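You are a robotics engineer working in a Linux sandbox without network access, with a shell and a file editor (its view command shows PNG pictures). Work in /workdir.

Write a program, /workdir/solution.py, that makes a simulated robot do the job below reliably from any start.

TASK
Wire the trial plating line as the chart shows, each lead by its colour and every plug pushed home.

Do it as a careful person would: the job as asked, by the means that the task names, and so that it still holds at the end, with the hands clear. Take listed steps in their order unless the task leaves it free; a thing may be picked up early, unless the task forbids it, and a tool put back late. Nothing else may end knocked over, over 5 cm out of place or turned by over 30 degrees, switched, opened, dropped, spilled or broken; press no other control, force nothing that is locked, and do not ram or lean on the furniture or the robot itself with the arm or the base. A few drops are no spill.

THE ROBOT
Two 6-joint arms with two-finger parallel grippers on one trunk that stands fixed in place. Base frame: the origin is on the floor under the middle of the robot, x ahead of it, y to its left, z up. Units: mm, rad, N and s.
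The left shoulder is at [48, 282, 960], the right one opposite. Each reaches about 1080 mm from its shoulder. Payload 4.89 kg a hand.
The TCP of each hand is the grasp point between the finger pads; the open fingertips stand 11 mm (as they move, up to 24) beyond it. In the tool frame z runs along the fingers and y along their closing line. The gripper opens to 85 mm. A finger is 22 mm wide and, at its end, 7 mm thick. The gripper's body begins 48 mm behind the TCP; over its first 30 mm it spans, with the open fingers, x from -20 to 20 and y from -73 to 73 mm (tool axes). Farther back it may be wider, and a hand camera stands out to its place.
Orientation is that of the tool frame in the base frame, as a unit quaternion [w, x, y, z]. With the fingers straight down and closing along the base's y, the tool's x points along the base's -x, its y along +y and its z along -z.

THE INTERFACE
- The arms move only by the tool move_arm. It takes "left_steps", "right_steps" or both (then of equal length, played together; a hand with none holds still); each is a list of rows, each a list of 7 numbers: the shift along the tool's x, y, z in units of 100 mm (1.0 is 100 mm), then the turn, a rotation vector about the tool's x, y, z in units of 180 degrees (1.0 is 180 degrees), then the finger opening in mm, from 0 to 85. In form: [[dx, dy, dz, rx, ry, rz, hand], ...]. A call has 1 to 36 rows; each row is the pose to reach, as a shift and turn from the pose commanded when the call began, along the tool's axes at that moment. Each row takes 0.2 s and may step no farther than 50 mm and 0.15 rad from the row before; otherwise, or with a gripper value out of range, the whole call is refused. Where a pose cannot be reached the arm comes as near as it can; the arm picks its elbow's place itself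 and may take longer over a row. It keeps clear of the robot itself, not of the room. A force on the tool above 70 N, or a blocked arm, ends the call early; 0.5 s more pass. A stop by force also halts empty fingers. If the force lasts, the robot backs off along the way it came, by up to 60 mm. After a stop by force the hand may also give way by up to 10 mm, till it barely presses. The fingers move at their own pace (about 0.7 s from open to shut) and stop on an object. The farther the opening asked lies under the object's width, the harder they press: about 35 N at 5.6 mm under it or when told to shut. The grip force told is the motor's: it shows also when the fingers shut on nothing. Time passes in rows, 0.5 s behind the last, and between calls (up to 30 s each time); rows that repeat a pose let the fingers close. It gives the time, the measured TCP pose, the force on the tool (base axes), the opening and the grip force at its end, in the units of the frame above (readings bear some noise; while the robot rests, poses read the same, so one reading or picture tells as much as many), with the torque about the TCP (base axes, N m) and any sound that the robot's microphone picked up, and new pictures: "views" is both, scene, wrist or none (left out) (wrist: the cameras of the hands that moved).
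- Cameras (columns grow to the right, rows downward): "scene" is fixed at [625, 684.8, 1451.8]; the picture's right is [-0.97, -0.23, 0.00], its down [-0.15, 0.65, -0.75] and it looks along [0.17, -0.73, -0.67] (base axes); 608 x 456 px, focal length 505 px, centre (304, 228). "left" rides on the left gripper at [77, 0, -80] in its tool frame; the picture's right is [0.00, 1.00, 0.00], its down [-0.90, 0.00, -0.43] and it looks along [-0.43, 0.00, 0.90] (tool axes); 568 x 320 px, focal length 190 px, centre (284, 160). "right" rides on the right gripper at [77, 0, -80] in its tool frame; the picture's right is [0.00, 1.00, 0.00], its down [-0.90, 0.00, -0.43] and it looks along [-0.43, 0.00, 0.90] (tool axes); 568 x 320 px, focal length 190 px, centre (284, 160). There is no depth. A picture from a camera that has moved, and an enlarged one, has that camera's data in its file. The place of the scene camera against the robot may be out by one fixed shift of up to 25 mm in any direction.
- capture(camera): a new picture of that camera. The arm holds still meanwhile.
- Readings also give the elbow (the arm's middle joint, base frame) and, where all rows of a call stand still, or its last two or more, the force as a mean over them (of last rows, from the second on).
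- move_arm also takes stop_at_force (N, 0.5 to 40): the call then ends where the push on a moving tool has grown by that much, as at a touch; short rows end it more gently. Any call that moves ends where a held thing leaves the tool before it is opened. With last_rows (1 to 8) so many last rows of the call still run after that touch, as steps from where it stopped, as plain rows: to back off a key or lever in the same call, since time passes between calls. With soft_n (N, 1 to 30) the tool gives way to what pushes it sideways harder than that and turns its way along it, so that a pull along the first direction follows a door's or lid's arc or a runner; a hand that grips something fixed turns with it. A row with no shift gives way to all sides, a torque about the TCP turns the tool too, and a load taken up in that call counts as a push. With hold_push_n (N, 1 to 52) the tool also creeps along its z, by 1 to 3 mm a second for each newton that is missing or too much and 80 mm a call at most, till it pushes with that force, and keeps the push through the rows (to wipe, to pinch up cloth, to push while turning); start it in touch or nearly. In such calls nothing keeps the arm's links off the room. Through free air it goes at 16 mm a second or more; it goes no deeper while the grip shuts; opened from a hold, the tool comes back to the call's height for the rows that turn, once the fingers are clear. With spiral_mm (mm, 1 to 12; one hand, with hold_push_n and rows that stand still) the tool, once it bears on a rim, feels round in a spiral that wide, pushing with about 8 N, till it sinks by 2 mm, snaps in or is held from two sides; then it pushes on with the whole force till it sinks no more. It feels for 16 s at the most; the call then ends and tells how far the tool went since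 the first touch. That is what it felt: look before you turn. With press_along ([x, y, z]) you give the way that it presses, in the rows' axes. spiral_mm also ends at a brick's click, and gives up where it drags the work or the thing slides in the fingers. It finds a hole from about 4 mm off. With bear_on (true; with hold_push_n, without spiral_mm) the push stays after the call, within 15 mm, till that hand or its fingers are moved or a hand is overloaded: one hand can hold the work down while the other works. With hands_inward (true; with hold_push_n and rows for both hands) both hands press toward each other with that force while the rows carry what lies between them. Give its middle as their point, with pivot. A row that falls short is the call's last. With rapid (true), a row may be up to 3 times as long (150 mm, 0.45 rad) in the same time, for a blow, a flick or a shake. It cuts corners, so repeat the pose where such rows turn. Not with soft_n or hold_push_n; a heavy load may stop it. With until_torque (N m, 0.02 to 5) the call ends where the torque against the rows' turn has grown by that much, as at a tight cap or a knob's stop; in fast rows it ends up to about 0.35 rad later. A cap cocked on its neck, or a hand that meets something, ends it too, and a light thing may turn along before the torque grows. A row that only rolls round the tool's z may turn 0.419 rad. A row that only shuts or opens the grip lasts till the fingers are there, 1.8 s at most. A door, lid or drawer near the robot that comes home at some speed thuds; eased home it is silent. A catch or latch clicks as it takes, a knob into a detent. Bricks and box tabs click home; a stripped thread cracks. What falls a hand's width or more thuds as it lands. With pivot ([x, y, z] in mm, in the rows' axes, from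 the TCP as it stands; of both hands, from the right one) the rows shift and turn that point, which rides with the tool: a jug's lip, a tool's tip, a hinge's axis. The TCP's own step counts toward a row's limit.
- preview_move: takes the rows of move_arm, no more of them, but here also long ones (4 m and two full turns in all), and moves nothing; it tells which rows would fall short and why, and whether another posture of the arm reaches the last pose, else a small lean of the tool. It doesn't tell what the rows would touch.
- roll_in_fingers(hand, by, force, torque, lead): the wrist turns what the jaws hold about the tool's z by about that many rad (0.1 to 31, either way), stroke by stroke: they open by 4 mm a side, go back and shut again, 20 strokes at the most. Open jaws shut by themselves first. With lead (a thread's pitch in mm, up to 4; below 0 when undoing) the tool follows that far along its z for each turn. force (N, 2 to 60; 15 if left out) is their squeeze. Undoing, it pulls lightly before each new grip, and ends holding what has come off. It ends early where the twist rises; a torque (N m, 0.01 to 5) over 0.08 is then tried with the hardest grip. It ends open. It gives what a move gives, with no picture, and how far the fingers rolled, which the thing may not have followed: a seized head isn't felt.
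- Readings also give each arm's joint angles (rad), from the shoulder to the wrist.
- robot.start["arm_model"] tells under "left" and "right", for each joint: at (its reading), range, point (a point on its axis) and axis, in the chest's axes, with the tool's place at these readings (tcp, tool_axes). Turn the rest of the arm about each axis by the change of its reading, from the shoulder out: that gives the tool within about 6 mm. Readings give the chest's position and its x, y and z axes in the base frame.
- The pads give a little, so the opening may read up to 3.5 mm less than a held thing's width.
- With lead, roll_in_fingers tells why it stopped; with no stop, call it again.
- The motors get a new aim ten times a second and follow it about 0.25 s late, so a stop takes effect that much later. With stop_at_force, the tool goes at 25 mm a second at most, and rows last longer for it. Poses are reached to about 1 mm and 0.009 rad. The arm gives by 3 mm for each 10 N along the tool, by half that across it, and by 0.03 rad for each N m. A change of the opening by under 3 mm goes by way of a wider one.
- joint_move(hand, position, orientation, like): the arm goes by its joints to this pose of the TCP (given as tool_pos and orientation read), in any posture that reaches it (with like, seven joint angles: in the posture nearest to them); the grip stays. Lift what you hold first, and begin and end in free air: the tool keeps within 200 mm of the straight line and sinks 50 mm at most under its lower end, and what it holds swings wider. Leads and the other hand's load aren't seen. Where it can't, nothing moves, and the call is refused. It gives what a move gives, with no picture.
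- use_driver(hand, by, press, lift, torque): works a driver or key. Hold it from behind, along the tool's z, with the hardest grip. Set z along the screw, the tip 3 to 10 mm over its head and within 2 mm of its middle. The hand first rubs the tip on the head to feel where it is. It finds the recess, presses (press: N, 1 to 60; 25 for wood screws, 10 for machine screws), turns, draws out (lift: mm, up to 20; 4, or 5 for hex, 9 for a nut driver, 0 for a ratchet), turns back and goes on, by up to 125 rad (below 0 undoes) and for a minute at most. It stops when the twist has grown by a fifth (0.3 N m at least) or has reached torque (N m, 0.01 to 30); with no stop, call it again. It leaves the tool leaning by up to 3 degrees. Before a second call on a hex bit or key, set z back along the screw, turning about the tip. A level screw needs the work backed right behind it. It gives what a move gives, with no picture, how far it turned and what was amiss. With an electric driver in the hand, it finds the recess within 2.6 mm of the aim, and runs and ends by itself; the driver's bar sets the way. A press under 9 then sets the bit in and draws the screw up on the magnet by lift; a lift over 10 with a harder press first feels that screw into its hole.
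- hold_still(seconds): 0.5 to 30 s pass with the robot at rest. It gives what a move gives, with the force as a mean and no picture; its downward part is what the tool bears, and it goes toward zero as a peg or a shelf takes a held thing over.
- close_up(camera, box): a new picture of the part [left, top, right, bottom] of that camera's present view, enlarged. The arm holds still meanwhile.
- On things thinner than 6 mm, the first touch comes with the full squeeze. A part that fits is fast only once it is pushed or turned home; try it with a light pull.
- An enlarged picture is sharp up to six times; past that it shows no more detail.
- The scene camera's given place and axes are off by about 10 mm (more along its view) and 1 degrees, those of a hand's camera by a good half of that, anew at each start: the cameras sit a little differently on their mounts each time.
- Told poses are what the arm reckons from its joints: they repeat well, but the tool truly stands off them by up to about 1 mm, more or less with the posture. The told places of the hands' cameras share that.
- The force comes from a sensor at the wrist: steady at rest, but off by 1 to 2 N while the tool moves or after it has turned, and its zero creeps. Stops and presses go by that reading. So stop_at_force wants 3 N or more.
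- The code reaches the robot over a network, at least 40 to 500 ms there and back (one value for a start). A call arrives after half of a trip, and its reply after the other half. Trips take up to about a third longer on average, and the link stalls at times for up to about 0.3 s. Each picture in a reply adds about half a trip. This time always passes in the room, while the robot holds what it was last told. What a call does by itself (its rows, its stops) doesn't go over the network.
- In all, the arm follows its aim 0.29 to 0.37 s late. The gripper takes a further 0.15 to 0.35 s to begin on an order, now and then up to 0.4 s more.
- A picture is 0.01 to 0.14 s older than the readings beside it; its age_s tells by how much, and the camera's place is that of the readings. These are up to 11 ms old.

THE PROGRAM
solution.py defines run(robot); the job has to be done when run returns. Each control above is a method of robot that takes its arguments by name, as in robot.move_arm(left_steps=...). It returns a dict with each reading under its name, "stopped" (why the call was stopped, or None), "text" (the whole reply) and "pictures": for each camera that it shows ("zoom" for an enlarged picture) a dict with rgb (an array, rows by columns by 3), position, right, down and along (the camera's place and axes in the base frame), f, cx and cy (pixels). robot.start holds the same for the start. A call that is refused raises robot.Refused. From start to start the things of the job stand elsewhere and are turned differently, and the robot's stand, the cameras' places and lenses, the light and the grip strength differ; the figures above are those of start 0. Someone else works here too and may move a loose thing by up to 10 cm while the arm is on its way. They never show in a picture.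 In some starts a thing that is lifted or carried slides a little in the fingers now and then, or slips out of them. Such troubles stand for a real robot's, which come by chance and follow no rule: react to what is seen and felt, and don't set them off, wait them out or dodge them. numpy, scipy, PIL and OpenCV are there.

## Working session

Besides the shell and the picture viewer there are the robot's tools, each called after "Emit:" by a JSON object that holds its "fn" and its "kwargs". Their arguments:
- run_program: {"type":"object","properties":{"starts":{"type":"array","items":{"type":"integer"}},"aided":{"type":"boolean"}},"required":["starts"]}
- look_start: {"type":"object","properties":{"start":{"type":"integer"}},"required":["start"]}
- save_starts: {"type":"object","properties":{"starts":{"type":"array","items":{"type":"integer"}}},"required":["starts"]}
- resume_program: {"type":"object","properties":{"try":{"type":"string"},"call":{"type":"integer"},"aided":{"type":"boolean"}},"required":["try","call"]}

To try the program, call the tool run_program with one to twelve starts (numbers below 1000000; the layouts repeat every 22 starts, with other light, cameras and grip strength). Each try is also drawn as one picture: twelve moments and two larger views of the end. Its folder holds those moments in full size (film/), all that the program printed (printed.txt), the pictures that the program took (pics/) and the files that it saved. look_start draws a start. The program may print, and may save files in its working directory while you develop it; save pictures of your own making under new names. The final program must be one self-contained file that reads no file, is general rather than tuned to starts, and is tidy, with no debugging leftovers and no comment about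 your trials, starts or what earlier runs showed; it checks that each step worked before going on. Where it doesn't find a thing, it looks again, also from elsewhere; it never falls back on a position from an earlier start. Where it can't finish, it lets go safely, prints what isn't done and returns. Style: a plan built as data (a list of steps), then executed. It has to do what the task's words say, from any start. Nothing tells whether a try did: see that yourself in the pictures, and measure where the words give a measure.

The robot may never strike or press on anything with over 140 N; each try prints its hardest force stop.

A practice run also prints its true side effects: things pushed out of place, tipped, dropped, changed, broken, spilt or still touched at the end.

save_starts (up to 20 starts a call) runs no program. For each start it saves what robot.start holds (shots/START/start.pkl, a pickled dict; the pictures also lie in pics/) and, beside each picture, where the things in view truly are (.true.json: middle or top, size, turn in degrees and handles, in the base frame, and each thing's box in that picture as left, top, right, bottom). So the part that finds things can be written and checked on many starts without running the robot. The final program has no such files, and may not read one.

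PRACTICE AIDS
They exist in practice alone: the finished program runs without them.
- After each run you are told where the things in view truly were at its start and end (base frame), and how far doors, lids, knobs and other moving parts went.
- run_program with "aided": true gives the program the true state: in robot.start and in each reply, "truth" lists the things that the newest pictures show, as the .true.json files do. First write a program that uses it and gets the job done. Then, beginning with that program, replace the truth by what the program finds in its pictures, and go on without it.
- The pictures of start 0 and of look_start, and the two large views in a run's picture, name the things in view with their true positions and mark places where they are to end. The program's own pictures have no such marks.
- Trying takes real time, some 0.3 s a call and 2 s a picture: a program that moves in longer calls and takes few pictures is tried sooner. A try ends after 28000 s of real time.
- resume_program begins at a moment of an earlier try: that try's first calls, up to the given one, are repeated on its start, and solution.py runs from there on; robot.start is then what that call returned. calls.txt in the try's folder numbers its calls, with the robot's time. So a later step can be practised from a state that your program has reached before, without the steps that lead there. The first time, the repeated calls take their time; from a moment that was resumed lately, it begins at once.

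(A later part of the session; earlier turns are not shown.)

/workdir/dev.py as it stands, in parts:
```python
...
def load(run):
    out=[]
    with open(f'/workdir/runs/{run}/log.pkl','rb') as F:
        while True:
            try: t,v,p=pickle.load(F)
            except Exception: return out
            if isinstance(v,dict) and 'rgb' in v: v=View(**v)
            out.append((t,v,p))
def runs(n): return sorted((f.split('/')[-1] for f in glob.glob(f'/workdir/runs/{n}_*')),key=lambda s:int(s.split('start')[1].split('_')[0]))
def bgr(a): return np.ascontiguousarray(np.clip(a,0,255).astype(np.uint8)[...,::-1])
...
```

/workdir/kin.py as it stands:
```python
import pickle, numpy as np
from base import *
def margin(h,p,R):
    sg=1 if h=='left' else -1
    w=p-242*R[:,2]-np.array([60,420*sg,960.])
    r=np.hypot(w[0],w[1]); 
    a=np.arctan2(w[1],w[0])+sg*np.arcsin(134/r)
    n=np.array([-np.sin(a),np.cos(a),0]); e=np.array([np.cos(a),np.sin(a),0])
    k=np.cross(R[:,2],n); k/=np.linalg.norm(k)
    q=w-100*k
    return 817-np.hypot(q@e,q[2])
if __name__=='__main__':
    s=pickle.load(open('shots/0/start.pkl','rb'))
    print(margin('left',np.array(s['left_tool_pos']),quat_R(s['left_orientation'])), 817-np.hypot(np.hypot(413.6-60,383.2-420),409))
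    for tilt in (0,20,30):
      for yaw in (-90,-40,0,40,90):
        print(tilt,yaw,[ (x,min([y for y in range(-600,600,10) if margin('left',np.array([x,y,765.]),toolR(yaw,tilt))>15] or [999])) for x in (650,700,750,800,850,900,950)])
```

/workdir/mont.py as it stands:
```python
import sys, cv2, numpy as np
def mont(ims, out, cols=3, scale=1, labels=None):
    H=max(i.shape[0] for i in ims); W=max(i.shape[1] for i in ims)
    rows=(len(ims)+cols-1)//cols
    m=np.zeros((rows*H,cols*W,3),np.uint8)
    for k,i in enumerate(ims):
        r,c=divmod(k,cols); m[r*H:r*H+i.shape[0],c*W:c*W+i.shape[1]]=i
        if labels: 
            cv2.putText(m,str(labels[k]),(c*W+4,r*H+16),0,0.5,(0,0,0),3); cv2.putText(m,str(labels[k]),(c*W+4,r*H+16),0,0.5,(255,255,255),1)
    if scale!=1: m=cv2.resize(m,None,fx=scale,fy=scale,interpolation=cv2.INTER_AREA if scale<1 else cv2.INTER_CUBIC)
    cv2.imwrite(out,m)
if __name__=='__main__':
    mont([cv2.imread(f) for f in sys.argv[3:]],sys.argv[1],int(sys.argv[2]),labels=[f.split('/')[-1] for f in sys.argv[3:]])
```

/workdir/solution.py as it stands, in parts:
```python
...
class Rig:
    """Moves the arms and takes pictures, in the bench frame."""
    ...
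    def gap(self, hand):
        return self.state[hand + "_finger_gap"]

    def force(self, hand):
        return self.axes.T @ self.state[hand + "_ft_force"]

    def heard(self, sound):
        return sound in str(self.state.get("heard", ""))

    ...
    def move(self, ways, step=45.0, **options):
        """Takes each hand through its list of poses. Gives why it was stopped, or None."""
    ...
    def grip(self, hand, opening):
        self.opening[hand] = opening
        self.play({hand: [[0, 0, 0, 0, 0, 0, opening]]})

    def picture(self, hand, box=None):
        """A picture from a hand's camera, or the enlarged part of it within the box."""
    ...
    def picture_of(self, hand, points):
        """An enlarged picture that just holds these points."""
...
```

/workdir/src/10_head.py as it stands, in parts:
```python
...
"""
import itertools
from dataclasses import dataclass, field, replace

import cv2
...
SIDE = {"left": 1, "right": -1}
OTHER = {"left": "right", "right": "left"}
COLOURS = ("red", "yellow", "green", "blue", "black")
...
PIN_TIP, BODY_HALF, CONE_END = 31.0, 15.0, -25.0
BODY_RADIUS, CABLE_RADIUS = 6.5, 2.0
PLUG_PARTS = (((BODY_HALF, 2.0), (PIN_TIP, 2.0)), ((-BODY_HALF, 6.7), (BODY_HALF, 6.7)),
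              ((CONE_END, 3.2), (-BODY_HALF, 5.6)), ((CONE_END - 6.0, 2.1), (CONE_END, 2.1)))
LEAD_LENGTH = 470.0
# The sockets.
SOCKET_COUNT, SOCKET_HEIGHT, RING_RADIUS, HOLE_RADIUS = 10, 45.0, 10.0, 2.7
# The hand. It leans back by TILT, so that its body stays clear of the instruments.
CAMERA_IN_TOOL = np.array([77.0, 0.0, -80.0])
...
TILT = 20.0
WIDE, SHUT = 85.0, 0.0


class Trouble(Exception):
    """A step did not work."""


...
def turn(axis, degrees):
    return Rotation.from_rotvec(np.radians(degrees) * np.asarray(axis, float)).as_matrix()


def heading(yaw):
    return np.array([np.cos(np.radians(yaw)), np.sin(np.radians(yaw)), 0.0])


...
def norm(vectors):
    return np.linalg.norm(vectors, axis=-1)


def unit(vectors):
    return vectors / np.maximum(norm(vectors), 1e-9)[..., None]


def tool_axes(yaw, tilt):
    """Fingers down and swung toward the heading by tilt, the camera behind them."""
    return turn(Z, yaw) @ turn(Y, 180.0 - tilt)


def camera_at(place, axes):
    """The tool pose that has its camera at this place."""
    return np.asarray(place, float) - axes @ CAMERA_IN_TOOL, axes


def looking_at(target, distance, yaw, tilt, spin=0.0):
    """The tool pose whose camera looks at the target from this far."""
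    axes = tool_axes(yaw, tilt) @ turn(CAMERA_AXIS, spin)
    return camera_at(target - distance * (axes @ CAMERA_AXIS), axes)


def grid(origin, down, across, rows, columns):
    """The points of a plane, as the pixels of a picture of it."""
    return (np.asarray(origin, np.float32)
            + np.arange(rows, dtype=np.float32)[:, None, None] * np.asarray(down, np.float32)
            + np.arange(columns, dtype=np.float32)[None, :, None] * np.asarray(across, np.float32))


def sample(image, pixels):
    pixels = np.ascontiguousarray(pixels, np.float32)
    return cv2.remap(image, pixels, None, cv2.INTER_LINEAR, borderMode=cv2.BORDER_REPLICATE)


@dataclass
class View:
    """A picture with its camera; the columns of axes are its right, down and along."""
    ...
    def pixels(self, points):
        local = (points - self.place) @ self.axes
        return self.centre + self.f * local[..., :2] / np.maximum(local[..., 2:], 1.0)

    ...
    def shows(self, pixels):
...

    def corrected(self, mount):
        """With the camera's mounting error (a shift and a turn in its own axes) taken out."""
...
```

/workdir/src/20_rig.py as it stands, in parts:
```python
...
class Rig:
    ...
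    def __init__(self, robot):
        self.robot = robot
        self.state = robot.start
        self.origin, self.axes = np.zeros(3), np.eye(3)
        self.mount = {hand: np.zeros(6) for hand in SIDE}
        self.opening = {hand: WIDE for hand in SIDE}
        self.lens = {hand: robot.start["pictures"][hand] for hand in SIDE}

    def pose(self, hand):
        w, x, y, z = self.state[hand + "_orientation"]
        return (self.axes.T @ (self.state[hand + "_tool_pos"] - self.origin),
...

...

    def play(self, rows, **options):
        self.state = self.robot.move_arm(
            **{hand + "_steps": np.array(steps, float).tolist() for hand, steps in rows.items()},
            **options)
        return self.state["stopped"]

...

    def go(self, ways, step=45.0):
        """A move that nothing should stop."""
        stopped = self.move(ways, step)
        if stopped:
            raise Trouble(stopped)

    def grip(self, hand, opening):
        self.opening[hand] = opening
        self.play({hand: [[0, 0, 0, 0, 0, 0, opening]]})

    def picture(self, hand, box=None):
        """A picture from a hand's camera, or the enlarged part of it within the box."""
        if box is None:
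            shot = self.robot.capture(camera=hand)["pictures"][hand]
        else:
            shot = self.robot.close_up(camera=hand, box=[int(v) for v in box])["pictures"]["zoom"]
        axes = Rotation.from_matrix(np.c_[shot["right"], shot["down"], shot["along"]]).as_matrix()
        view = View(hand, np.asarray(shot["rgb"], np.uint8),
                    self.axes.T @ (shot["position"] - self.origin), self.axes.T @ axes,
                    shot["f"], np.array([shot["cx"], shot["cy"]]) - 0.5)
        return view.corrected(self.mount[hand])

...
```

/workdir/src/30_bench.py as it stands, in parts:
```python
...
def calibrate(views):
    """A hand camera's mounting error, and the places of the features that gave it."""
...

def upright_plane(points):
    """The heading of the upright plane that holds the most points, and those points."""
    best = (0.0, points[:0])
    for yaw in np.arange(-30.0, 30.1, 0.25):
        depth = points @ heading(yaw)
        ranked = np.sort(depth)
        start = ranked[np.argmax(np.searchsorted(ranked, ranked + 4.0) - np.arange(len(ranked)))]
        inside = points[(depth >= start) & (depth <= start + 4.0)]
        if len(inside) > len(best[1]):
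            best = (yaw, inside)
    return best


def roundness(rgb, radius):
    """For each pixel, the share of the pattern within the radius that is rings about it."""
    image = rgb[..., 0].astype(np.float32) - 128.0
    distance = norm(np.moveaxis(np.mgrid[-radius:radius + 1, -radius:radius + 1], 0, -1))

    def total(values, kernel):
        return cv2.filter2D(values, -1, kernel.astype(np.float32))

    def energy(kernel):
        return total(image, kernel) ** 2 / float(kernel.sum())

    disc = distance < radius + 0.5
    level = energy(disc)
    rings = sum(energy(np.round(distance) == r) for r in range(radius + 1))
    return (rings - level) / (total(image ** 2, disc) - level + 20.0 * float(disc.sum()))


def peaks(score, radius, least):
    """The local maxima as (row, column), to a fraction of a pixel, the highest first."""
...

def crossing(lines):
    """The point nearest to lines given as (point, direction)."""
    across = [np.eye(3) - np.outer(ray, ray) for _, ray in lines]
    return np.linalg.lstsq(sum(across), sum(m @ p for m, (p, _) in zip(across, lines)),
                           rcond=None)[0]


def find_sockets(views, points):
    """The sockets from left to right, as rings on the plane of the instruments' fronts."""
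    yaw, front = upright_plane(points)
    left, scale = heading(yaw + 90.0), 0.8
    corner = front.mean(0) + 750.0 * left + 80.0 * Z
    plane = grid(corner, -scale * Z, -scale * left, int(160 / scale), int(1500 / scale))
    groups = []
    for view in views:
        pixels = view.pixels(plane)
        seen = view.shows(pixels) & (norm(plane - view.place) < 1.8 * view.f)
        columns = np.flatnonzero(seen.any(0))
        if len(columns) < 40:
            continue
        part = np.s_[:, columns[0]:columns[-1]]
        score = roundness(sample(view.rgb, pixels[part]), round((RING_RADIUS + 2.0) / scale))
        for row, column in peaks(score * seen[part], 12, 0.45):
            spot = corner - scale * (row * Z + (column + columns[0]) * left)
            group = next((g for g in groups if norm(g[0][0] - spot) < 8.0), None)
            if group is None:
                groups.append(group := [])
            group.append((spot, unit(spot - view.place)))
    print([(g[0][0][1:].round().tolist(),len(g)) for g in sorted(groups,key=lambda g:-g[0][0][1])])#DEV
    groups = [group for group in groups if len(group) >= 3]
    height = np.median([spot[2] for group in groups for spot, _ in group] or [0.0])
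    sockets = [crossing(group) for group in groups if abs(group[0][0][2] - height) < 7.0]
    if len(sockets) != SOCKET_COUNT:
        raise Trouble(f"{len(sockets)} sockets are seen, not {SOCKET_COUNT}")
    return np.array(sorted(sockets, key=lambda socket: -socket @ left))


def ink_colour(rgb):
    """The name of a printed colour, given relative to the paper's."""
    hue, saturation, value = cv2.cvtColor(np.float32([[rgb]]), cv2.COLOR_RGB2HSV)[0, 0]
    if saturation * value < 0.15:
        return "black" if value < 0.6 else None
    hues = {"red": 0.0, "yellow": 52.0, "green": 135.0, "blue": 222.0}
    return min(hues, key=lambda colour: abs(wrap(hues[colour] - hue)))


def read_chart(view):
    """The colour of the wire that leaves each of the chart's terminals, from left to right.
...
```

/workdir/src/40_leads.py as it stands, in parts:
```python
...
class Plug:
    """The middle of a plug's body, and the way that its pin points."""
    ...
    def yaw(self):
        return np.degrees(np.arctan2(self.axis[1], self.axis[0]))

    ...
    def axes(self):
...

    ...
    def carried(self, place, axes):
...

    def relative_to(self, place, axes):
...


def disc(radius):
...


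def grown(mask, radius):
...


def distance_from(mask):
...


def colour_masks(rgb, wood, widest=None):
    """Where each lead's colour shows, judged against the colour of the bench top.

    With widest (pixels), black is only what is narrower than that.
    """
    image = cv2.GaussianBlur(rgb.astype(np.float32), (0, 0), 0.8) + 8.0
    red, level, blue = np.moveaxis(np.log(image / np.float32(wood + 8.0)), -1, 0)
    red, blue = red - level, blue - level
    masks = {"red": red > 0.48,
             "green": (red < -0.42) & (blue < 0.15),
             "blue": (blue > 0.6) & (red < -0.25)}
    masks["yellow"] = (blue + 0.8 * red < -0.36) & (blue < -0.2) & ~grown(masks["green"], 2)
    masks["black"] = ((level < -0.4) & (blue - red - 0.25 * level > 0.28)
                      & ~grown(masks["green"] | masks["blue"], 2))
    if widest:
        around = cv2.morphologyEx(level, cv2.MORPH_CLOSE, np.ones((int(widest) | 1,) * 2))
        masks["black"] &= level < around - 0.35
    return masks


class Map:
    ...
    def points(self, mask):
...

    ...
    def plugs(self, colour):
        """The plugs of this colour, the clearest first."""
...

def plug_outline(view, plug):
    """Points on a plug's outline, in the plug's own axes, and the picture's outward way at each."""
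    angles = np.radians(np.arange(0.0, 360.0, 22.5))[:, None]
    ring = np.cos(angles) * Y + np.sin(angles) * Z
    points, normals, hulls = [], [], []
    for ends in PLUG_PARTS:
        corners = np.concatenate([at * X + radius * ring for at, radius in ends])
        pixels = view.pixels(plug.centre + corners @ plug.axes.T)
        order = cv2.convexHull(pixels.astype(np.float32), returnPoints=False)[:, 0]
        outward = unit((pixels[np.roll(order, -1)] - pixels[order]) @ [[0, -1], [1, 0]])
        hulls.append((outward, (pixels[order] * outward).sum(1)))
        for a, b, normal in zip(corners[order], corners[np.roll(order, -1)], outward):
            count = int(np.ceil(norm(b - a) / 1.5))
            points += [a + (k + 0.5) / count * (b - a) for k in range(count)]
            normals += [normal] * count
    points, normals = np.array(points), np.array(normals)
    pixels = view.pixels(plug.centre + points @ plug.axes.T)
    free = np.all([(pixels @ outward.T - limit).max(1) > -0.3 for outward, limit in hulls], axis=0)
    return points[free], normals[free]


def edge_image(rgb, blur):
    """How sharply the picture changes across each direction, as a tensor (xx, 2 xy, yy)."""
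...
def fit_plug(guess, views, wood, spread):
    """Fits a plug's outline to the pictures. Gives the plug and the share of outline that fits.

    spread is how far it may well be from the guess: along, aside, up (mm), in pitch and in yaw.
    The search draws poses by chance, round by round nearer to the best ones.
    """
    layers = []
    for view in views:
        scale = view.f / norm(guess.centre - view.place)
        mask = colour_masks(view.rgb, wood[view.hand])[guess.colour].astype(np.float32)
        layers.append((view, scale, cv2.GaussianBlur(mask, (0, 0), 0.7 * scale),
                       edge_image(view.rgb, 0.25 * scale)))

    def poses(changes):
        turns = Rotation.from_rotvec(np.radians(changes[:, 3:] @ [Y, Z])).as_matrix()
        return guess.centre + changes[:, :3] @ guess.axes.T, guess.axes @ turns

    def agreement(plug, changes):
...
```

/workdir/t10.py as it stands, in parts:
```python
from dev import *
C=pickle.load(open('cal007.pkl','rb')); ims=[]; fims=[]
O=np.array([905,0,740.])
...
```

View /workdir/v/b.png

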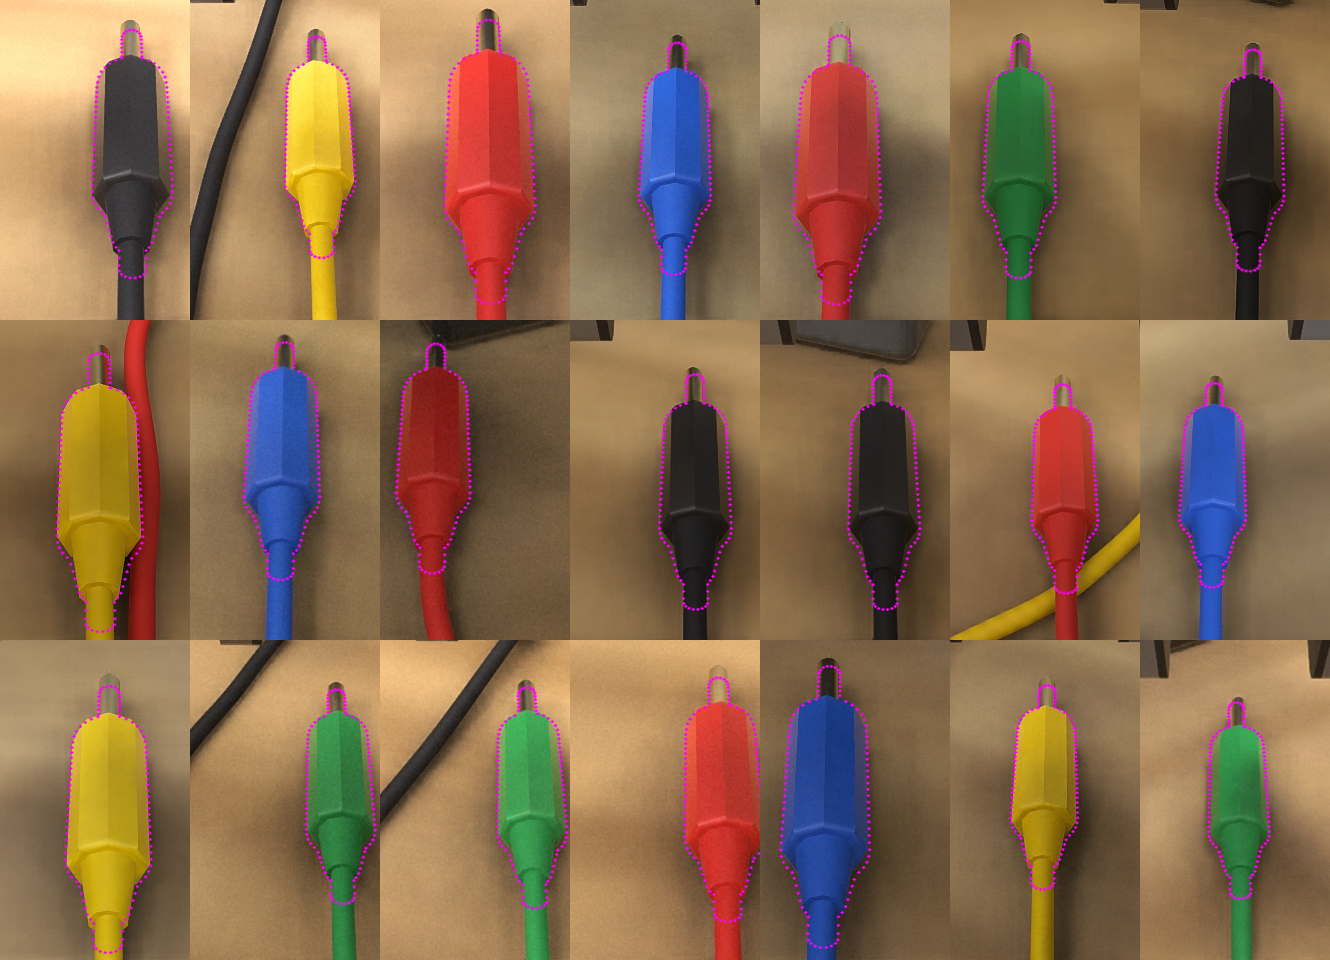

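```bash
cd /workdir && export OPENBLAS_NUM_THREADS=1 && cat > t13.py <<'E'
from dev import *
C=pickle.load(open('cal007.pkl','rb')); ims=[]; S=[]
O=np.array([905,0,740.])
for r in runs('007'):
    L=load(r)
    fix=lambda v: replace(v,place=v.place-C[r][v.hand][1]-O).corrected(C[r][v.hand][0])
    V=[fix(v) for t,v,p in L if t=='survey']
    wood={h:np.median(np.concatenate([sample(v.rgb,v.pixels(grid([-250,v.place[1]-100,0],5*X,5*Y,40,40))).reshape(-1,3) for v in V if v.hand==h]),0) for h in SIDE}
    for k,(t,v,p) in enumerate(L):
        if t.startswith('top'):
            c=t.split()[1]; vs=[fix(v),fix(L[k+1][1])]
            T=min((x for x in L[k+2][1] if x['name']==c+' plug'),key=lambda x:abs(x['centre'][1]-v.place[1]))
            tc=np.array(T['centre'])-O-3*heading(T['yaw']+90)
            lm=Map(vs[:1],wood,tc-70,tc+70); g=lm.plugs(c)[0]
            f,n=fit_plug(g,vs,wood,np.array([2.5,2,3,.01,5.]))
            S.append(([vars(x) for x in vs],wood,vars(f)))
            ims.append(sample(vs[0].rgb,vs[0].pixels(grid(f.centre+f.axes@[-35,-10,0],f.axes[:,1]/16,f.axis/16,320,1120))).astype(float))
pickle.dump(S,open('fits.pkl','wb'))
im=bgr(np.mean([i for i,s in zip(ims,S) if s[2]['colour'] in('red','blue','green')],0))
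for x in range(0,1120,80): cv2.line(im,(x,0),(x,320),(255,255,255),1); cv2.putText(im,str(x//16-35),(x+2,12),0,.4,(0,0,0))
for y in range(0,320,80): cv2.line(im,(0,y),(1120,y),(255,255,255),1)
cv2.imwrite('v/a.png',im)
E
python3 t13.py
```

```text
(no output)
```

View /workdir/v/a.png

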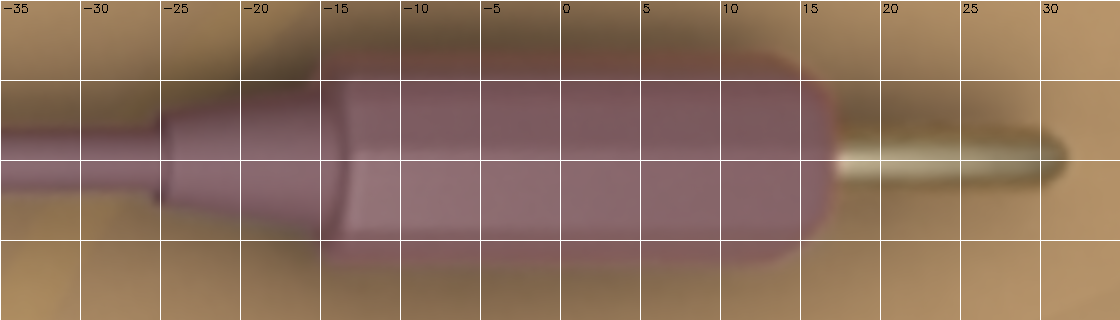

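```bash
cd /workdir && export OPENBLAS_NUM_THREADS=1 && python3 - <<'E'
s=open('src/40_leads.py').read()
s=s.replace('''    return points[free], normals[free]''','''    free &= points[:, 0] > CONE_END - 4.0
    return points[free], normals[free]''')
open('src/40_leads.py','w').write(s)
E
cat > t14.py <<'E'
import dev
from dev import *
from scipy.optimize import minimize
S=[([View(**x) for x in vs],w,Plug(**f)) for vs,w,f in pickle.load(open('fits.pkl','rb'))]
def shape(q):
    rb,xt,rf,xr,c0,c1,xc,tip,rp,rc=q
    dev.PLUG_PARTS=(((15,rp),(tip-1.5,rp),(tip,1.1)),((xr,rb),(xt,rb),(15,rf)),((xc,c0),(-15,c1)),((-33,rc),(-25,rc)))
q=np.array([6.4,12,5.2,-14.5,2.9,4.7,-25,31,2,2])
E=[[edge_image(v.rgb,0.25*v.f/norm(f.centre-v.place)) for v in vs] for vs,w,f in S]
for it in range(3):
    shape(q)
    F=[fit_plug(f,vs,w,np.array([2.5,2,3,.01,5.]))[0] for vs,w,f in S]
    def cost(q):
        shape(q); t=0
        for (vs,w,_),f,es in list(zip(S,F,E))[it%2::2]:
            for v,e in zip(vs,es):
                p,n=plug_outline(v,f); px=v.pixels(f.centre+p@f.axes.T)[None]
                t+=(sample(e,px)*n[:,[0,0,1]]*n[:,[0,1,1]]).sum(-1).mean()
        return -t/30
    for k in range(10):
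        d=np.linspace(-1,1,7)*(0.3 if k in(0,4,5,8,9) else 1.0)
        c=[cost(q+np.eye(10)[k]*x) for x in d]; q[k]+=d[np.argmin(c)]
    print(q,min(c))
shape(q)
for vs,w,f in S:
    f,n=fit_plug(f,vs,w,np.array([2.5,2,3,5,5.])); f1,n1=fit_plug(f,vs[1:],w,np.array([4,1,3,12,2.]))
    print(f.colour,round(f.centre[2],1),round(f.pitch,1),round(n,2),'|',f1.centre-f.centre,round(f1.pitch,1))
E
time python3 t14.py
```

```text
[  6.5   11.67   5.2  -14.17   2.9    4.6  -25.    30.67   1.7    2.  ] -0.5909012910645681
[  6.5   11.67   5.2  -14.17   2.9    4.6  -25.    30.67   1.4    2.  ] -0.6087855979933423
[  6.5   11.67   5.2  -14.17   2.9    4.6  -25.    30.67   1.1    2.  ] -0.6110602048700905
black 7.2 0.0 0.69 | [ 1.82  0.43 -1.93] 1.2
yellow 6.8 0.4 0.81 | [-0.4  -0.08  0.42] -0.1
red 6.3 0.5 0.77 | [-0.27  0.03  0.21] 0.5
blue 5.9 0.5 0.81 | [-0.22 -0.19  0.5 ] 0.2
red 6.6 -0.3 0.73 | [ 0.5  -0.04 -0.47] -0.0
green 7.5 -0.2 0.73 | [ 1.35 -0.27 -1.37] 0.5
black 6.9 0.2 0.73 | [ 1.25  0.51 -1.47] 1.0
yellow 7.3 0.1 0.85 | [-0.45  0.03  0.52] -0.3
blue 5.6 0.3 0.8 | [-0.3  -0.15  0.53] -0.2
red 5.7 1.0 0.75 | [-0.51  0.24  0.61] 0.5
black 6.4 0.2 0.74 | [ 1.47  0.52 -1.78] 1.4
black 6.3 0.4 0.68 | [ 1.97  0.7  -2.24] 1.9
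red 6.5 0.4 0.77 | [ 0.4   0.21 -0.37] 0.5
blue 6.5 -2.5 0.81 | [-0.39  0.09  0.3 ] -2.6
yellow 6.2 0.2 0.8 | [-0.24 -0.07  0.3 ] -0.1
green 7.0 -1.3 0.73 | [ 1.23  0.38 -1.31] -0.7
green 7.2 -0.2 0.73 | [ 1.09  0.35 -1.21] 0.4
red 6.3 0.5 0.73 | [-0.07  0.09  0.09] 0.3
blue 7.8 -0.2 0.79 | [ 0.01  0.08 -0.04] -0.1
yellow 7.9 -0.4 0.82 | [ 0.    0.05 -0.1 ] -0.6
green 8.3 -0.7 0.72 | [ 1.05 -0.74 -1.52] 0.2
black 7.9 0.7 0.71 | [ 1.64  0.21 -1.65] 1.4
yellow 9.1 -0.4 0.81 | [ 0.07 -0.09 -0.21] -0.3
red 6.1 0.1 0.77 | [ 1.01  0.29 -1.1 ] 0.8
red 6.4 -0.1 0.77 | [ 0.39  0.1  -0.37] 0.1
black 6.9 0.2 0.72 | [ 1.53 -0.   -1.54] 1.0
green 6.8 0.4 0.71 | [ 2.37 -0.11 -2.33] 1.7
yellow 7.1 0.3 0.79 | [ 0.16 -0.02 -0.12] 0.3
blue 5.2 0.6 0.82 | [-0.63 -0.42  0.95] -0.2
red 6.1 -0.2 0.73 | [ 0.49  0.13 -0.51] 0.1
real	1m0.455s
user	0m57.713s
sys	0m2.707s
```

```bash
cd /workdir && export OPENBLAS_NUM_THREADS=1 && python3 - <<'E'
from dev import *
from kin import margin
import json
for k in range(0,24,3):
    s=pickle.load(open(f'shots/{k}/start.pkl','rb')); print(k,s['chest position'],s['left_tool_pos'],s['right_tool_pos'])
print(s.keys())
for x in (660,685):
  for z in (1150,1180):
    print(x,z,[(y,round(margin('left',*camera_at([x,y,z],tool_axes(0,-5))))) for y in (0,50,100,150,200)])
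ys=[];xs=[]
for k in range(22):
    T=json.load(open(glob.glob(f'shots/{k}/pics/*scene.true.json')[0]))
    T=T if isinstance(T,list) else T.get('things',T)
    P=np.array([t['centre'] for t in T if 'plug' in t['name']]); print(k,len(P),P.min(0),P.max(0),end=' | ')
E
```

```text
0 [0.1, -0.2, 959.9] [502.6, 248.1, 1126.9] [511.2, -230.1, 1147.3]
3 [0.0, -0.0, 960.1] [588.6, 298.2, 1087.2] [531.1, -179.7, 1168.3]
6 [-0.2, -0.1, 960.2] [591.1, 293.0, 1141.8] [570.7, -205.2, 1090.5]
9 [-0.0, 0.1, 960.0] [623.4, 312.6, 1108.8] [526.3, -194.4, 1111.0]
12 [-0.1, -0.1, 960.1] [532.4, 175.5, 1181.0] [626.8, -327.2, 1112.6]
15 [0.1, -0.0, 960.1] [582.8, 244.1, 1173.2] [510.8, -231.1, 1103.1]
18 [-0.0, -0.2, 959.9] [625.4, 220.6, 1111.9] [549.2, -224.5, 1142.5]
21 [0.0, -0.1, 960.1] [531.0, 179.1, 1153.7] [513.6, -224.8, 1180.9]
dict_keys(['stopped', 'text', 'clock', 'left_tool_pos', 'left_orientation', 'left_ft_force', 'left_wrist_torque', 'left_finger_gap', 'left_grasp_force', 'left_joint angles', 'left_elbow', 'right_tool_pos', 'right_orientation', 'right_ft_force', 'right_wrist_torque', 'right_finger_gap', 'right_grasp_force', 'right_joint angles', 'right_elbow', 'chest position', 'chest axes', 'pictures', 'arm_model'])
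660 1150 [(0, 35), (50, 58), (100, 77), (150, 95), (200, 110)]
660 1180 [(0, 21), (50, 43), (100, 63), (150, 80), (200, 94)]
685 1150 [(0, 16), (50, 38), (100, 57), (150, 74), (200, 88)]
685 1180 [(0, 2), (50, 24), (100, 43), (150, 59), (200, 73)]
0 10 [ 704. -421.  746.] [876. 355. 746.] | 1 10 [ 714. -467.  746.] [864. 365. 747.] | 2 10 [ 763. -429.  746.] [877. 358. 746.] | 3 10 [ 708. -329.  746.] [886. 345. 746.] | 4 10 [ 715. -413.  746.] [915. 403. 746.] | 5 10 [ 749. -579.  746.] [877. 290. 746.] | 6 10 [ 678. -288.  746.] [860. 429. 747.] | 7 10 [ 702. -376.  746.] [868. 195. 747.] | 8 10 [ 725. -366.  746.] [894. 395. 747.] | 9 10 [ 764. -464.  746.] [891. 376. 746.] | 10 10 [ 699. -405.  746.] [845. 353. 746.] | 11 10 [ 726. -325.  746.] [856. 325. 747.] | 12 10 [ 729. -326.  746.] [855. 280. 747.] | 13 10 [ 745. -478.  746.] [912. 406. 746.] | 14 10 [ 719. -316.  746.] [916. 401. 747.] | 15 10 [ 730. -438.  746.] [912. 228. 747.] | 16 10 [ 709. -416.  746.] [862. 277. 746.] | 17 10 [ 710. -438.  746.] [864. 390. 746.] | 18 10 [ 731. -414.  746.] [927. 403. 746.] | 19 10 [ 781. -444.  746.] [867. 245. 746.] | 20 10 [ 705. -455.  746.] [841. 299. 747.] | 21 10 [ 710. -412.  746.] [855. 382. 746.] | 
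```

```bash
cd /workdir && export OPENBLAS_NUM_THREADS=1 && python3 - <<'E'
s=open('src/10_head.py').read()
a=s.index('PLUG_PARTS =');b=s.index('# The sockets.')
s=s[:a]+'''PLUG_PARTS = (((15.0, 1.8), (29.3, 1.8), (30.8, 1.1)),   # pin, as (place along, radius)
              ((-14.2, 6.5), (11.7, 6.5), (15.0, 5.2)),  # body
              ((-25.0, 2.9), (-15.0, 4.6)),              # cone
              ((-33.0, 2.0), (-25.0, 2.0)))              # the start of the cable
CABLE_LENGTH = 420.0
'''+s[b:]
s=s.replace('''    return np.array([np.cos(np.radians(yaw)), np.sin(np.radians(yaw)), 0.0])
''','''    angle = np.radians(yaw)
    return np.stack([np.cos(angle), np.sin(angle), np.zeros_like(angle)], -1)


def yaw_of(vector):
    return np.degrees(np.arctan2(vector[1], vector[0]))
''')
s=s.replace('''def grid(origin''','''def box_around(centre, half_sizes):
    return centre + np.array(list(itertools.product((-1.0, 1.0), repeat=3))) * half_sizes


def grid(origin''')
open('src/10_head.py','w').write(s)

s=open('src/20_rig.py').read()
s=s.replace('''        self.lens = {hand: robot.start["pictures"][hand] for hand in SIDE}
''','''        self.lens = {hand: robot.start["pictures"][hand] for hand in SIDE}
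        self.told_offset = {hand: camera_at(self.lens[hand]["position"], self.pose(hand)[1])[0]
                            - self.pose(hand)[0] for hand in SIDE}
''')
s=s.replace('''        view = View(hand, np.asarray(shot["rgb"], np.uint8),
                    self.axes.T @ (shot["position"] - self.origin), self.axes.T @ axes,
''','''        place = shot["position"] - self.told_offset[hand] - self.origin
        view = View(hand, np.asarray(shot["rgb"], np.uint8), self.axes.T @ place, self.axes.T @ axes,
''')
s=s.replace('''        if stopped:
            raise Trouble(stopped)
''','''        if stopped:
            raise Trouble(stopped)
        for hand, way in ways.items():
            if norm(self.pose(hand)[0] - way[-1][0]) > slack:
                raise Trouble(f"the {hand} hand fell short of its place")
''').replace("def go(self, ways, step=45.0):","def go(self, ways, step=45.0, slack=6.0):")
s=s.replace('''    def play(self''','''    def reaches(self, hand, pose):
        """Whether the arm gets its tool to this pose with some length to spare."""
        along = self.axes @ pose[1][:, 2]
        shoulder = self.robot.start["chest position"] + ARM_BASE * [1, SIDE[hand], 1]
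        wrist = self.origin + self.axes @ pose[0] - HAND_LENGTH * along - shoulder
        swing = yaw_of(wrist) + SIDE[hand] * np.degrees(np.arcsin(WRIST_ASIDE / norm(wrist[:2])))
        link = WRIST_LINK * unit(np.cross(along, heading(swing + 90.0)))
        return np.hypot((wrist - link) @ heading(swing), wrist[2] - link[2]) < ARM_LENGTH - 15.0

    def play(self''')
open('src/20_rig.py','w').write(s)
s=open('src/10_head.py').read()
s=s.replace('''WIDE, SHUT = 85.0, 0.0
''','''WIDE, AJAR, SHUT = 85.0, 22.0, 0.0
# The left arm, from the chest: its first axis, upper arm and forearm together, and the wrist.
ARM_BASE = np.array([60.0, 420.0, 0.0])
ARM_LENGTH, WRIST_ASIDE, WRIST_LINK, HAND_LENGTH = 817.0, 134.0, 100.0, 242.0
''')
open('src/10_head.py','w').write(s)

s=open('src/30_bench.py').read()
a=s.index('def find_sockets');b=s.index('def ink_colour')
s=s[:a]+'''def find_sockets(views, points):
    """The sockets from left to right, as rings on the plane of the instruments' fronts."""
    middle, left = upright_plane(points)
    scale, spots = 0.6, []
    for view in views:
        corner = middle + ((view.place - middle) @ left + 180.0) * left + 100.0 * Z
        pixels = view.pixels(grid(corner, -scale * Z, -scale * left, 330, 600))
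        score = roundness(cv2.GaussianBlur(sample(view.rgb, pixels), (0, 0), 0.8),
                          round((RING_RADIUS + 2.0) / scale))
        whole = view.shows(pixels - 15) & view.shows(pixels + 15)
        spots += [corner - scale * (row * Z + column * left)
                  for row, column in peaks(score * whole, 12, 0.64)]
    spots = np.reshape(sorted(spots, key=lambda spot: -spot @ left), (-1, 3))
    spots = spots[abs(spots[:, 2] - np.median(np.r_[spots[:, 2], middle[2]])) < 6.0]
    groups = np.split(spots, np.flatnonzero(np.diff(spots @ left) < -RING_RADIUS) + 1)
    if len(groups) != SOCKET_COUNT:
        raise Trouble(f"{len(groups)} sockets are seen, not {SOCKET_COUNT}")
    return np.array([np.median(group, axis=0) for group in groups])


'''+s[b:]
a=s.index('def crossing');b=s.index('def find_sockets')
s=s[:a]+s[b:]
a=s.index('def upright_plane');b=s.index('def roundness')
s=s[:a]+'''def upright_plane(points):
    """The upright plane that holds the most points: their middle, and the way left along it."""
    best = points[:0]
    for ahead in heading(np.arange(-30.0, 30.1, 0.25)):
        depth = points @ ahead
        ranked = np.sort(depth)
        start = ranked[np.argmax(np.searchsorted(ranked, ranked + 5.0) - np.arange(len(ranked)))]
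        best = max(best, points[(depth >= start) & (depth <= start + 5.0)], key=len)
    left = unit(np.array([np.polyfit(best[:, 1], best[:, 0], 1)[0], 1.0, 0.0]))
    ends = np.percentile((best - best.mean(0)) @ left, [1, 99])
    return best.mean(0) + ends.mean() * left, left


'''+s[b:]
open('src/30_bench.py','w').write(s)
E
cat > t15.py <<'E'
from dev import *
C=pickle.load(open('cal007.pkl','rb'))
for r in runs('007'):
    L=load(r)
    for name,keep in (('far',range(6)),('all',range(8))):
        P=[];M={}
        for h in SIDE:
            M[h],p=calibrate([replace(v,place=v.place-C[r][h][1]) for t,v,_ in L if t.startswith('cal') and int(t[4:]) in keep and v.hand==h]); P.append(p)
        m,l=upright_plane(np.concatenate(P)); P=np.concatenate(P)
        d=P[:,0]; h,e=np.histogram(d,np.arange(600,1300,5)); o=np.argsort(-h)[:4]
        print(r,name,m,l*100,M['left'],M['right'],list(zip(e[o].tolist(),h[o].tolist())))
E
python3 t15.py
```

```text
007_start1 far [905.89  28.67 813.03] [  0.02 100.     0.  ] [ 1.91 -0.02  1.81  0.36  0.16  0.19] [-2.08  0.46 -3.86  0.36 -0.22  0.47] [(905, 201), (900, 84), (795, 45), (775, 23)]
007_start1 all [905.98  -6.52 788.37] [ -0.05 100.     0.  ] [ 1.8  -0.1   2.27  0.35  0.19  0.16] [-2.31  0.61 -4.15  0.38 -0.18  0.44] [(905, 1018), (900, 179), (910, 52), (795, 45)]
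007_start2 far [904.84 -41.22 804.04] [  0.16 100.     0.  ] [-0.11  1.14 -3.92  0.19 -0.06 -0.71] [-2.93 -2.83 10.86  0.51 -0.6   0.11] [(900, 224), (905, 166), (910, 50), (790, 31)]
007_start2 all [904.85 -25.63 786.07] [ -0.08 100.     0.  ] [ 0.12  1.17 -3.79  0.19 -0.09 -0.72] [-2.89 -2.77 11.56  0.53 -0.6   0.13] [(900, 826), (905, 543), (910, 66), (795, 57)]
007_start7 far [905.17 -16.36 814.15] [  0.05 100.     0.  ] [1.47 3.46 4.49 0.13 0.2  0.45] [-1.84  3.09  2.19  0.57  0.33 -0.18] [(905, 197), (900, 148), (815, 44), (835, 42)]
007_start7 all [905.29 -45.9  790.75] [  0.02 100.     0.  ] [2.   3.2  4.   0.09 0.14 0.42] [-1.55  2.97  2.71  0.55  0.29 -0.18] [(905, 811), (900, 504), (815, 85), (835, 78)]
007_start12 far [905.39  56.44 805.49] [ -0.01 100.     0.  ] [ 5.9  -1.21 -2.18 -0.36  0.29 -0.41] [-2.76 -1.54  3.69 -0.35  0.09 -0.02] [(905, 276), (900, 155), (845, 31), (795, 29)]
007_start12 all [905.   -16.46 785.94] [ -0.08 100.     0.  ] [ 5.87 -1.24 -2.15 -0.37  0.29 -0.41] [-2.94 -1.79  3.22 -0.41  0.12 -0.01] [(900, 849), (905, 708), (910, 54), (780, 54)]
007_start14 far [904.55   7.49 803.83] [  0.33 100.     0.  ] [ 4.59  3.81 -9.78 -0.44  0.1  -0.02] [-7.77 -2.57  0.53  0.58 -0.23 -0.46] [(900, 186), (905, 176), (910, 39), (790, 38)]
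007_start14 all [904.79  -5.27 788.15] [  0.04 100.     0.  ] [  4.25   4.01 -10.66  -0.42   0.14   0.06] [-7.73 -2.38 -0.05  0.59 -0.23 -0.53] [(900, 827), (905, 656), (910, 80), (790, 53)]
007_start19 far [904.52 -25.74 807.81] [ -0.03 100.     0.  ] [-6.55 -3.77 -0.6   0.09 -0.26  0.43] [-4.45 -2.46  8.92 -0.5  -0.5  -0.22] [(900, 248), (905, 138), (795, 39), (910, 33)]
007_start19 all [904.93 -25.68 787.13] [  0. 100.   0.] [-6.5  -3.79 -0.78  0.09 -0.27  0.41] [-5.03 -2.59  9.13 -0.51 -0.42 -0.18] [(900, 850), (905, 637), (910, 62), (810, 60)]
```

```bash
cd /workdir && export OPENBLAS_NUM_THREADS=1 && python3 - <<'E'
s=open('src/40_leads.py').read()
a=s.index('def colour_masks');b=s.index('def plug_outline')
s=s[:a]+'''def tints(rgb, wood):
    """A picture's brightness, redness and blueness, as logarithms against the bench top's."""
    image = cv2.GaussianBlur(rgb.astype(np.float32), (0, 0), 0.8) + 8.0
    red, level, blue = np.moveaxis(np.log(image / np.float32(wood + 8.0)), -1, 0)
    return level, red - level, blue - level


def colour_masks(level, red, blue):
    """Where each lead's colour shows."""
    masks = {"red": red > 0.48,
             "green": (red < -0.42) & (blue < 0.15),
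             "blue": (blue > 0.6) & (red < -0.36)}
    masks["yellow"] = (blue + 0.8 * red < -0.36) & (blue < -0.2) & ~grown(masks["green"], 2)
    masks["black"] = ((level < -0.5) & (blue - red - 0.25 * level > 0.28)
                      & ~grown(masks["green"] | masks["blue"], 2))
    return masks


class Map:
    """The leads on a part of the bench as seen from above, one pixel to the mm."""
    HEIGHT = 6.0

    def __init__(self, views, wood, low, high):
        self.low = np.round(low[:2])
        shape = tuple((np.round(high[:2]) - self.low).astype(int))
        self.plane = grid([*self.low, self.HEIGHT], X, Y, *shape)
        self.masks = {name: np.zeros(shape, bool) for name in (*COLOURS, "wood", "edges")}
        least = np.full(shape, np.inf)
        for view in views:
            pixels = view.pixels(self.plane)
            aside = abs(self.plane[..., 1] - view.place[1])
            use = view.shows(pixels) & (aside < least) & (self.plane[..., 0] < -3.0)
            least[use] = aside[use]
            level, red, blue = tints(view.rgb, wood[view.hand])
            masks = colour_masks(level, red, blue)
            window = np.ones((int(26.0 * view.f / view.place[2]) | 1,) * 2)
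            masks["black"] &= level < cv2.morphologyEx(level, cv2.MORPH_CLOSE, window) - 0.4
            masks["wood"] = (abs(red) < 0.13) & (abs(blue) < 0.2)
            masks["edges"] = edge_image(view.rgb, 1.0)[..., 2] > 0.05
            for name, mask in masks.items():
                self.masks[name][use] = sample(mask.astype(np.float32), pixels)[use] > 0.5
        self.wood, self.edges = self.masks.pop("wood"), self.masks.pop("edges")
        for colour, mask in self.masks.items():
            depth = distance_from(~mask)
            self.masks[colour] = grown(depth > 1.0, 1) & ~grown(depth > 15.0, 22)

    def keep_to_bench(self):
        """Drops what lies beyond the bench's ends. Gives its right front and left back corners."""
        wooden = np.flatnonzero(self.wood[-250:].mean(0) > 0.6)
        right, left = (wooden[0], wooden[-1]) if len(wooden) else (0, self.wood.shape[1] - 1)
        for mask in self.masks.values():
            mask[:, :right] = mask[:, left:] = False
        front = self.edges[:-150, right:left].mean(1).argmax()
        return self.plane[front, right], self.plane[-1, left]

    def at(self, layer, points):
        """A layer's values at these points, and 0 outside the map."""
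        index = np.round(points[..., :2] - self.low).astype(int)
        inside = ((index >= 0) & (index < layer.shape)).all(-1)
        return layer[tuple(np.moveaxis(index * inside[..., None], -1, 0))] * inside

    def others(self, colour):
        return np.any([mask for name, mask in self.masks.items() if name != colour], axis=0)

    def room(self, colour, own=()):
        """For each place, how far it is from any lead, leaving out this lead's given points."""
        taken = self.masks[colour].astype(np.uint8)
        for point in own:
            cv2.circle(taken, np.round(point[1::-1] - self.low[::-1]).astype(int), 11, 0, -1)
        return distance_from(self.others(colour) | (taken > 0))

    def finger_room(self, room, centre, yaw):
        """The least room along the two fingertips, when they stand ajar about this place."""
        tips = [[along, aside, 0.0] for along in range(-12, 13, 3) for aside in (-13.0, 13.0)]
        return self.at(room, centre + tips @ turn(Z, yaw).T).min()

    def plugs(self, colour):
        """The plugs of this colour, the clearest first."""
        own, others = self.masks[colour], grown(self.others(colour), 1)
        spots = self.plane[grown(distance_from(~own) > 3.0, 5) & (distance_from(~(own | others)) > 4.2)]
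        spots = spots[::1 + len(spots) // 1500].astype(float)
        body = [(a, b) for a in range(-13, 14, 2) for b in (-4.3, 0, 4.3)]
        tail = [(-18, -3), (-18, 3), (-21, -2), (-21, 2), (-24, 0), (-28, 0), (-33, 0), (-38, 0)]
        sides = [(a, b) for a in range(-26, 14, 4) for b in (-9.5, 9.5)] + [(-28, -5.5), (-28, 5.5)]
        ahead = [(a, b) for a in (18.5, 21) for b in (-5, -3.3, 3.3, 5)] + [(35, 0), (39, 0)]
        shown = np.maximum(own, 0.7 * others).astype(np.float32)
        parts = (shown, body, 0.7), (shown, tail, 0.3), (own, sides, -0.5), (own, ahead, -0.3)
        yaws = np.arange(-180.0, 180.0, 5.0)
        scores = np.array([sum(weight * self.at(layer, spots[:, None, :2]
                                                + part @ turn(Z, yaw)[:2, :2].T).mean(1)
                               for layer, part, weight in parts) for yaw in yaws])
        found = []
        while scores.size and scores.max() > 0.78:
            which, spot = np.unravel_index(scores.argmax(), scores.shape)
            found.append(Plug(colour, spots[spot], heading(yaws[which])))
            offset = abs((spots - spots[spot]) @ turn(Z, yaws[which]))
            scores[:, (offset[:, 0] < 26.0) & (offset[:, 1] < 9.0)] = 0.0
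        return found

    def ends(self, colour):
        """Where a lead is last seen before it ends or leaves the view, as if plugs began there."""
        own = self.masks[colour]
        weight = disc(30).astype(np.float32)
        total, *moments = (cv2.filter2D(own.astype(np.float32), -1, np.float32(weight * factor),
                                        borderType=cv2.BORDER_CONSTANT)
                           for factor in (1.0, *np.mgrid[-30:31, -30:31]))
        outward = -np.dstack([*moments, 0.0 * total]) / np.maximum(total, 90.0)[..., None]
        spots = [tuple(np.round(at).astype(int)) for at in peaks(norm(outward) * own, 20, 11.0)]
        return [Plug(colour, self.plane[at] - CONE_END * unit(outward[at]), unit(outward[at]))
                for at in spots]

    def cable_from(self, plug):
        """Points 10 mm apart along a plug and on along its cable, as far as that can be followed."""
        own = self.masks[plug.colour]
        shown = cv2.GaussianBlur(np.float32(own + 0.3 * self.others(plug.colour)), (0, 0), 1.5)
        points, yaw = [plug.along(at) for at in (10.0, 0.0, -10.0, -20.0)], plug.yaw + 180.0
        bends = np.arange(-45.0, 46.0, 5.0)
        while len(points) < 26:
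            probes = points[-1] + heading(yaw + bends)[:, None] * np.arange(6.0, 17.0, 2.0)[:, None]
            support = self.at(shown, probes).mean(1) - 0.002 * abs(bends)
            if support.max() < 0.12:
                break
            yaw += bends[support.argmax()]
            points.append(points[-1] + 10.0 * heading(yaw))
        return np.array(points)

    def lies_on(self, upper, lower):
        """At how many crossings the one lead runs on unbroken while it cuts the other in two."""
        meeting = grown(grown(self.masks[upper], 4) & self.masks[lower], 6)
        count, crossing = cv2.connectedComponents(meeting.astype(np.uint8))

        def pieces(colour, number):
            part = (self.masks[colour] & (crossing == number)).astype(np.uint8)
            return (cv2.connectedComponentsWithStats(part)[2][1:, cv2.CC_STAT_AREA] >= 8).sum()

        return sum(pieces(lower, number) > pieces(upper, number) for number in range(1, count))


'''+s[b:]
s=s.replace("colour_masks(view.rgb, wood[view.hand])[guess.colour]","colour_masks(*tints(view.rgb, wood[view.hand]))[guess.colour]")
s=s.replace("return np.degrees(np.arctan2(self.axis[1], self.axis[0]))","return yaw_of(self.axis)")
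s=s.replace("@dataclass\nclass Plug","@dataclass(eq=False)\nclass Plug")
open('src/40_leads.py','w').write(s)
E
cat > src/50_hand.py <<'E'
# ------------------------------------------------------------------------------ poses of a hand

def grasp_pose(plug):
    """The tool pose that has the plug's body between the fingertips."""
    return plug.centre - turn(Z, plug.yaw) @ PLUG_IN_HAND, tool_axes(plug.yaw, TILT)


def pinch_pose(point, yaw):
    """The tool pose that has the fingertips flat on the bench about a cable."""
    return point * [1, 1, 0] + FINGERTIP * Z, tool_axes(yaw, 0.0)


def backed_off(pose, distance):
    return pose[0] - distance * pose[1][:, 2], pose[1]


def shifted(pose, shift):
    return pose[0] + shift, pose[1]


def overlooking(plug):
    """The tool pose whose camera looks at the plug along the way that the fingers will come."""
    axes = tool_axes(plug.yaw, TILT)
    return camera_at(plug.centre - 280.0 * axes[:, 2], axes)


def grip_frame(pose):
    """The frame of a hand in which a well-gripped plug points along x."""
    return pose[0], pose[1] @ tool_axes(0.0, TILT).T


def holding(held, centre, yaw=0.0):
    """The tool pose that has the held plug level at this place."""
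    frame = turn(Z, yaw) @ held.axes.T
    return centre - frame @ held.centre, frame @ tool_axes(0.0, TILT)


def clears_instruments(pose):
    corners = np.concatenate([box_around(np.array(centre), size) for centre, size in HAND_BOXES])
    corners = pose[0] + corners @ pose[1].T
    return corners[corners[:, 2] < INSTRUMENT_HEIGHT, 0].max(initial=-np.inf) < -2.0


def dragged(chain, shifts):
    """Where a chain of points 10 mm apart ends up when its last point is drawn by each shift."""
    chains = np.repeat(chain[None], len(shifts), axis=0)
    for _ in range(16):
        chains[:, -1] += shifts / 16
        for k in range(len(chain) - 2, -1, -1):
            link = chains[:, k] - chains[:, k + 1]
            chains[:, k] = chains[:, k + 1] + unit(link) * np.minimum(norm(link), 10.0)[:, None]
    return chains


E
python3 - <<'E'
s=open('/workdir/src/10_head.py').read()
s=s.replace('''WIDE, AJAR''','''FINGERTIP = 24.0
PLUG_IN_HAND = np.array([9.0, 0.0, -20.5])
HAND_BOXES = (((0, 0, -12), (11, 22, 36)), ((0, 0, -50), (20, 70, 30)),   # (middle, half sizes)
              ((0, 0, -120), (42, 55, 40)), ((77, 0, -90), (26, 45, 22)))
WIDE, AJAR''').replace('''# The hand. It''','''INSTRUMENT_HEIGHT = 180.0
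# The hand. It''').replace('''

class Trouble''','''# A plug is carried this low, and this far in front of the instruments.
CARRY_HEIGHT, LANE = 62.0, -170.0


class Trouble''',1)
open('/workdir/src/10_head.py','w').write(s)
E
cat > src/60_job.py <<'E'
# ------------------------------------------------------------------------------------- the job

@dataclass(eq=False)
class Connection:
    """One plug of a lead belongs in this socket. proud is how far it stands out, once it is in."""
    number: int
    colour: str
    socket: np.ndarray
    proud: float = None
    attempts: int = 0

    @property
    def home(self):
        return Plug(self.colour, self.socket - BODY_HALF * X, X)

    @property
    def done(self):
        return self.proud is not None and self.proud < 2.2

    def __str__(self):
        return f"{self.colour} plug in socket {self.number} from the left"


class Job:
    """What is known of the bench, and the things that the hands can do on it."""

    def __init__(self, robot):
        self.rig = Rig(robot)
        self.views = []          # for the calibration, as the robot told them
        self.features = None     # the places of what they show
        self.sockets = None
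        self.connections = []
        self.wood = {}           # the bench top's colour in each hand's camera
        self.map = self.corners = None
        self.loose = {}          # for each colour, the plugs that lie on the bench
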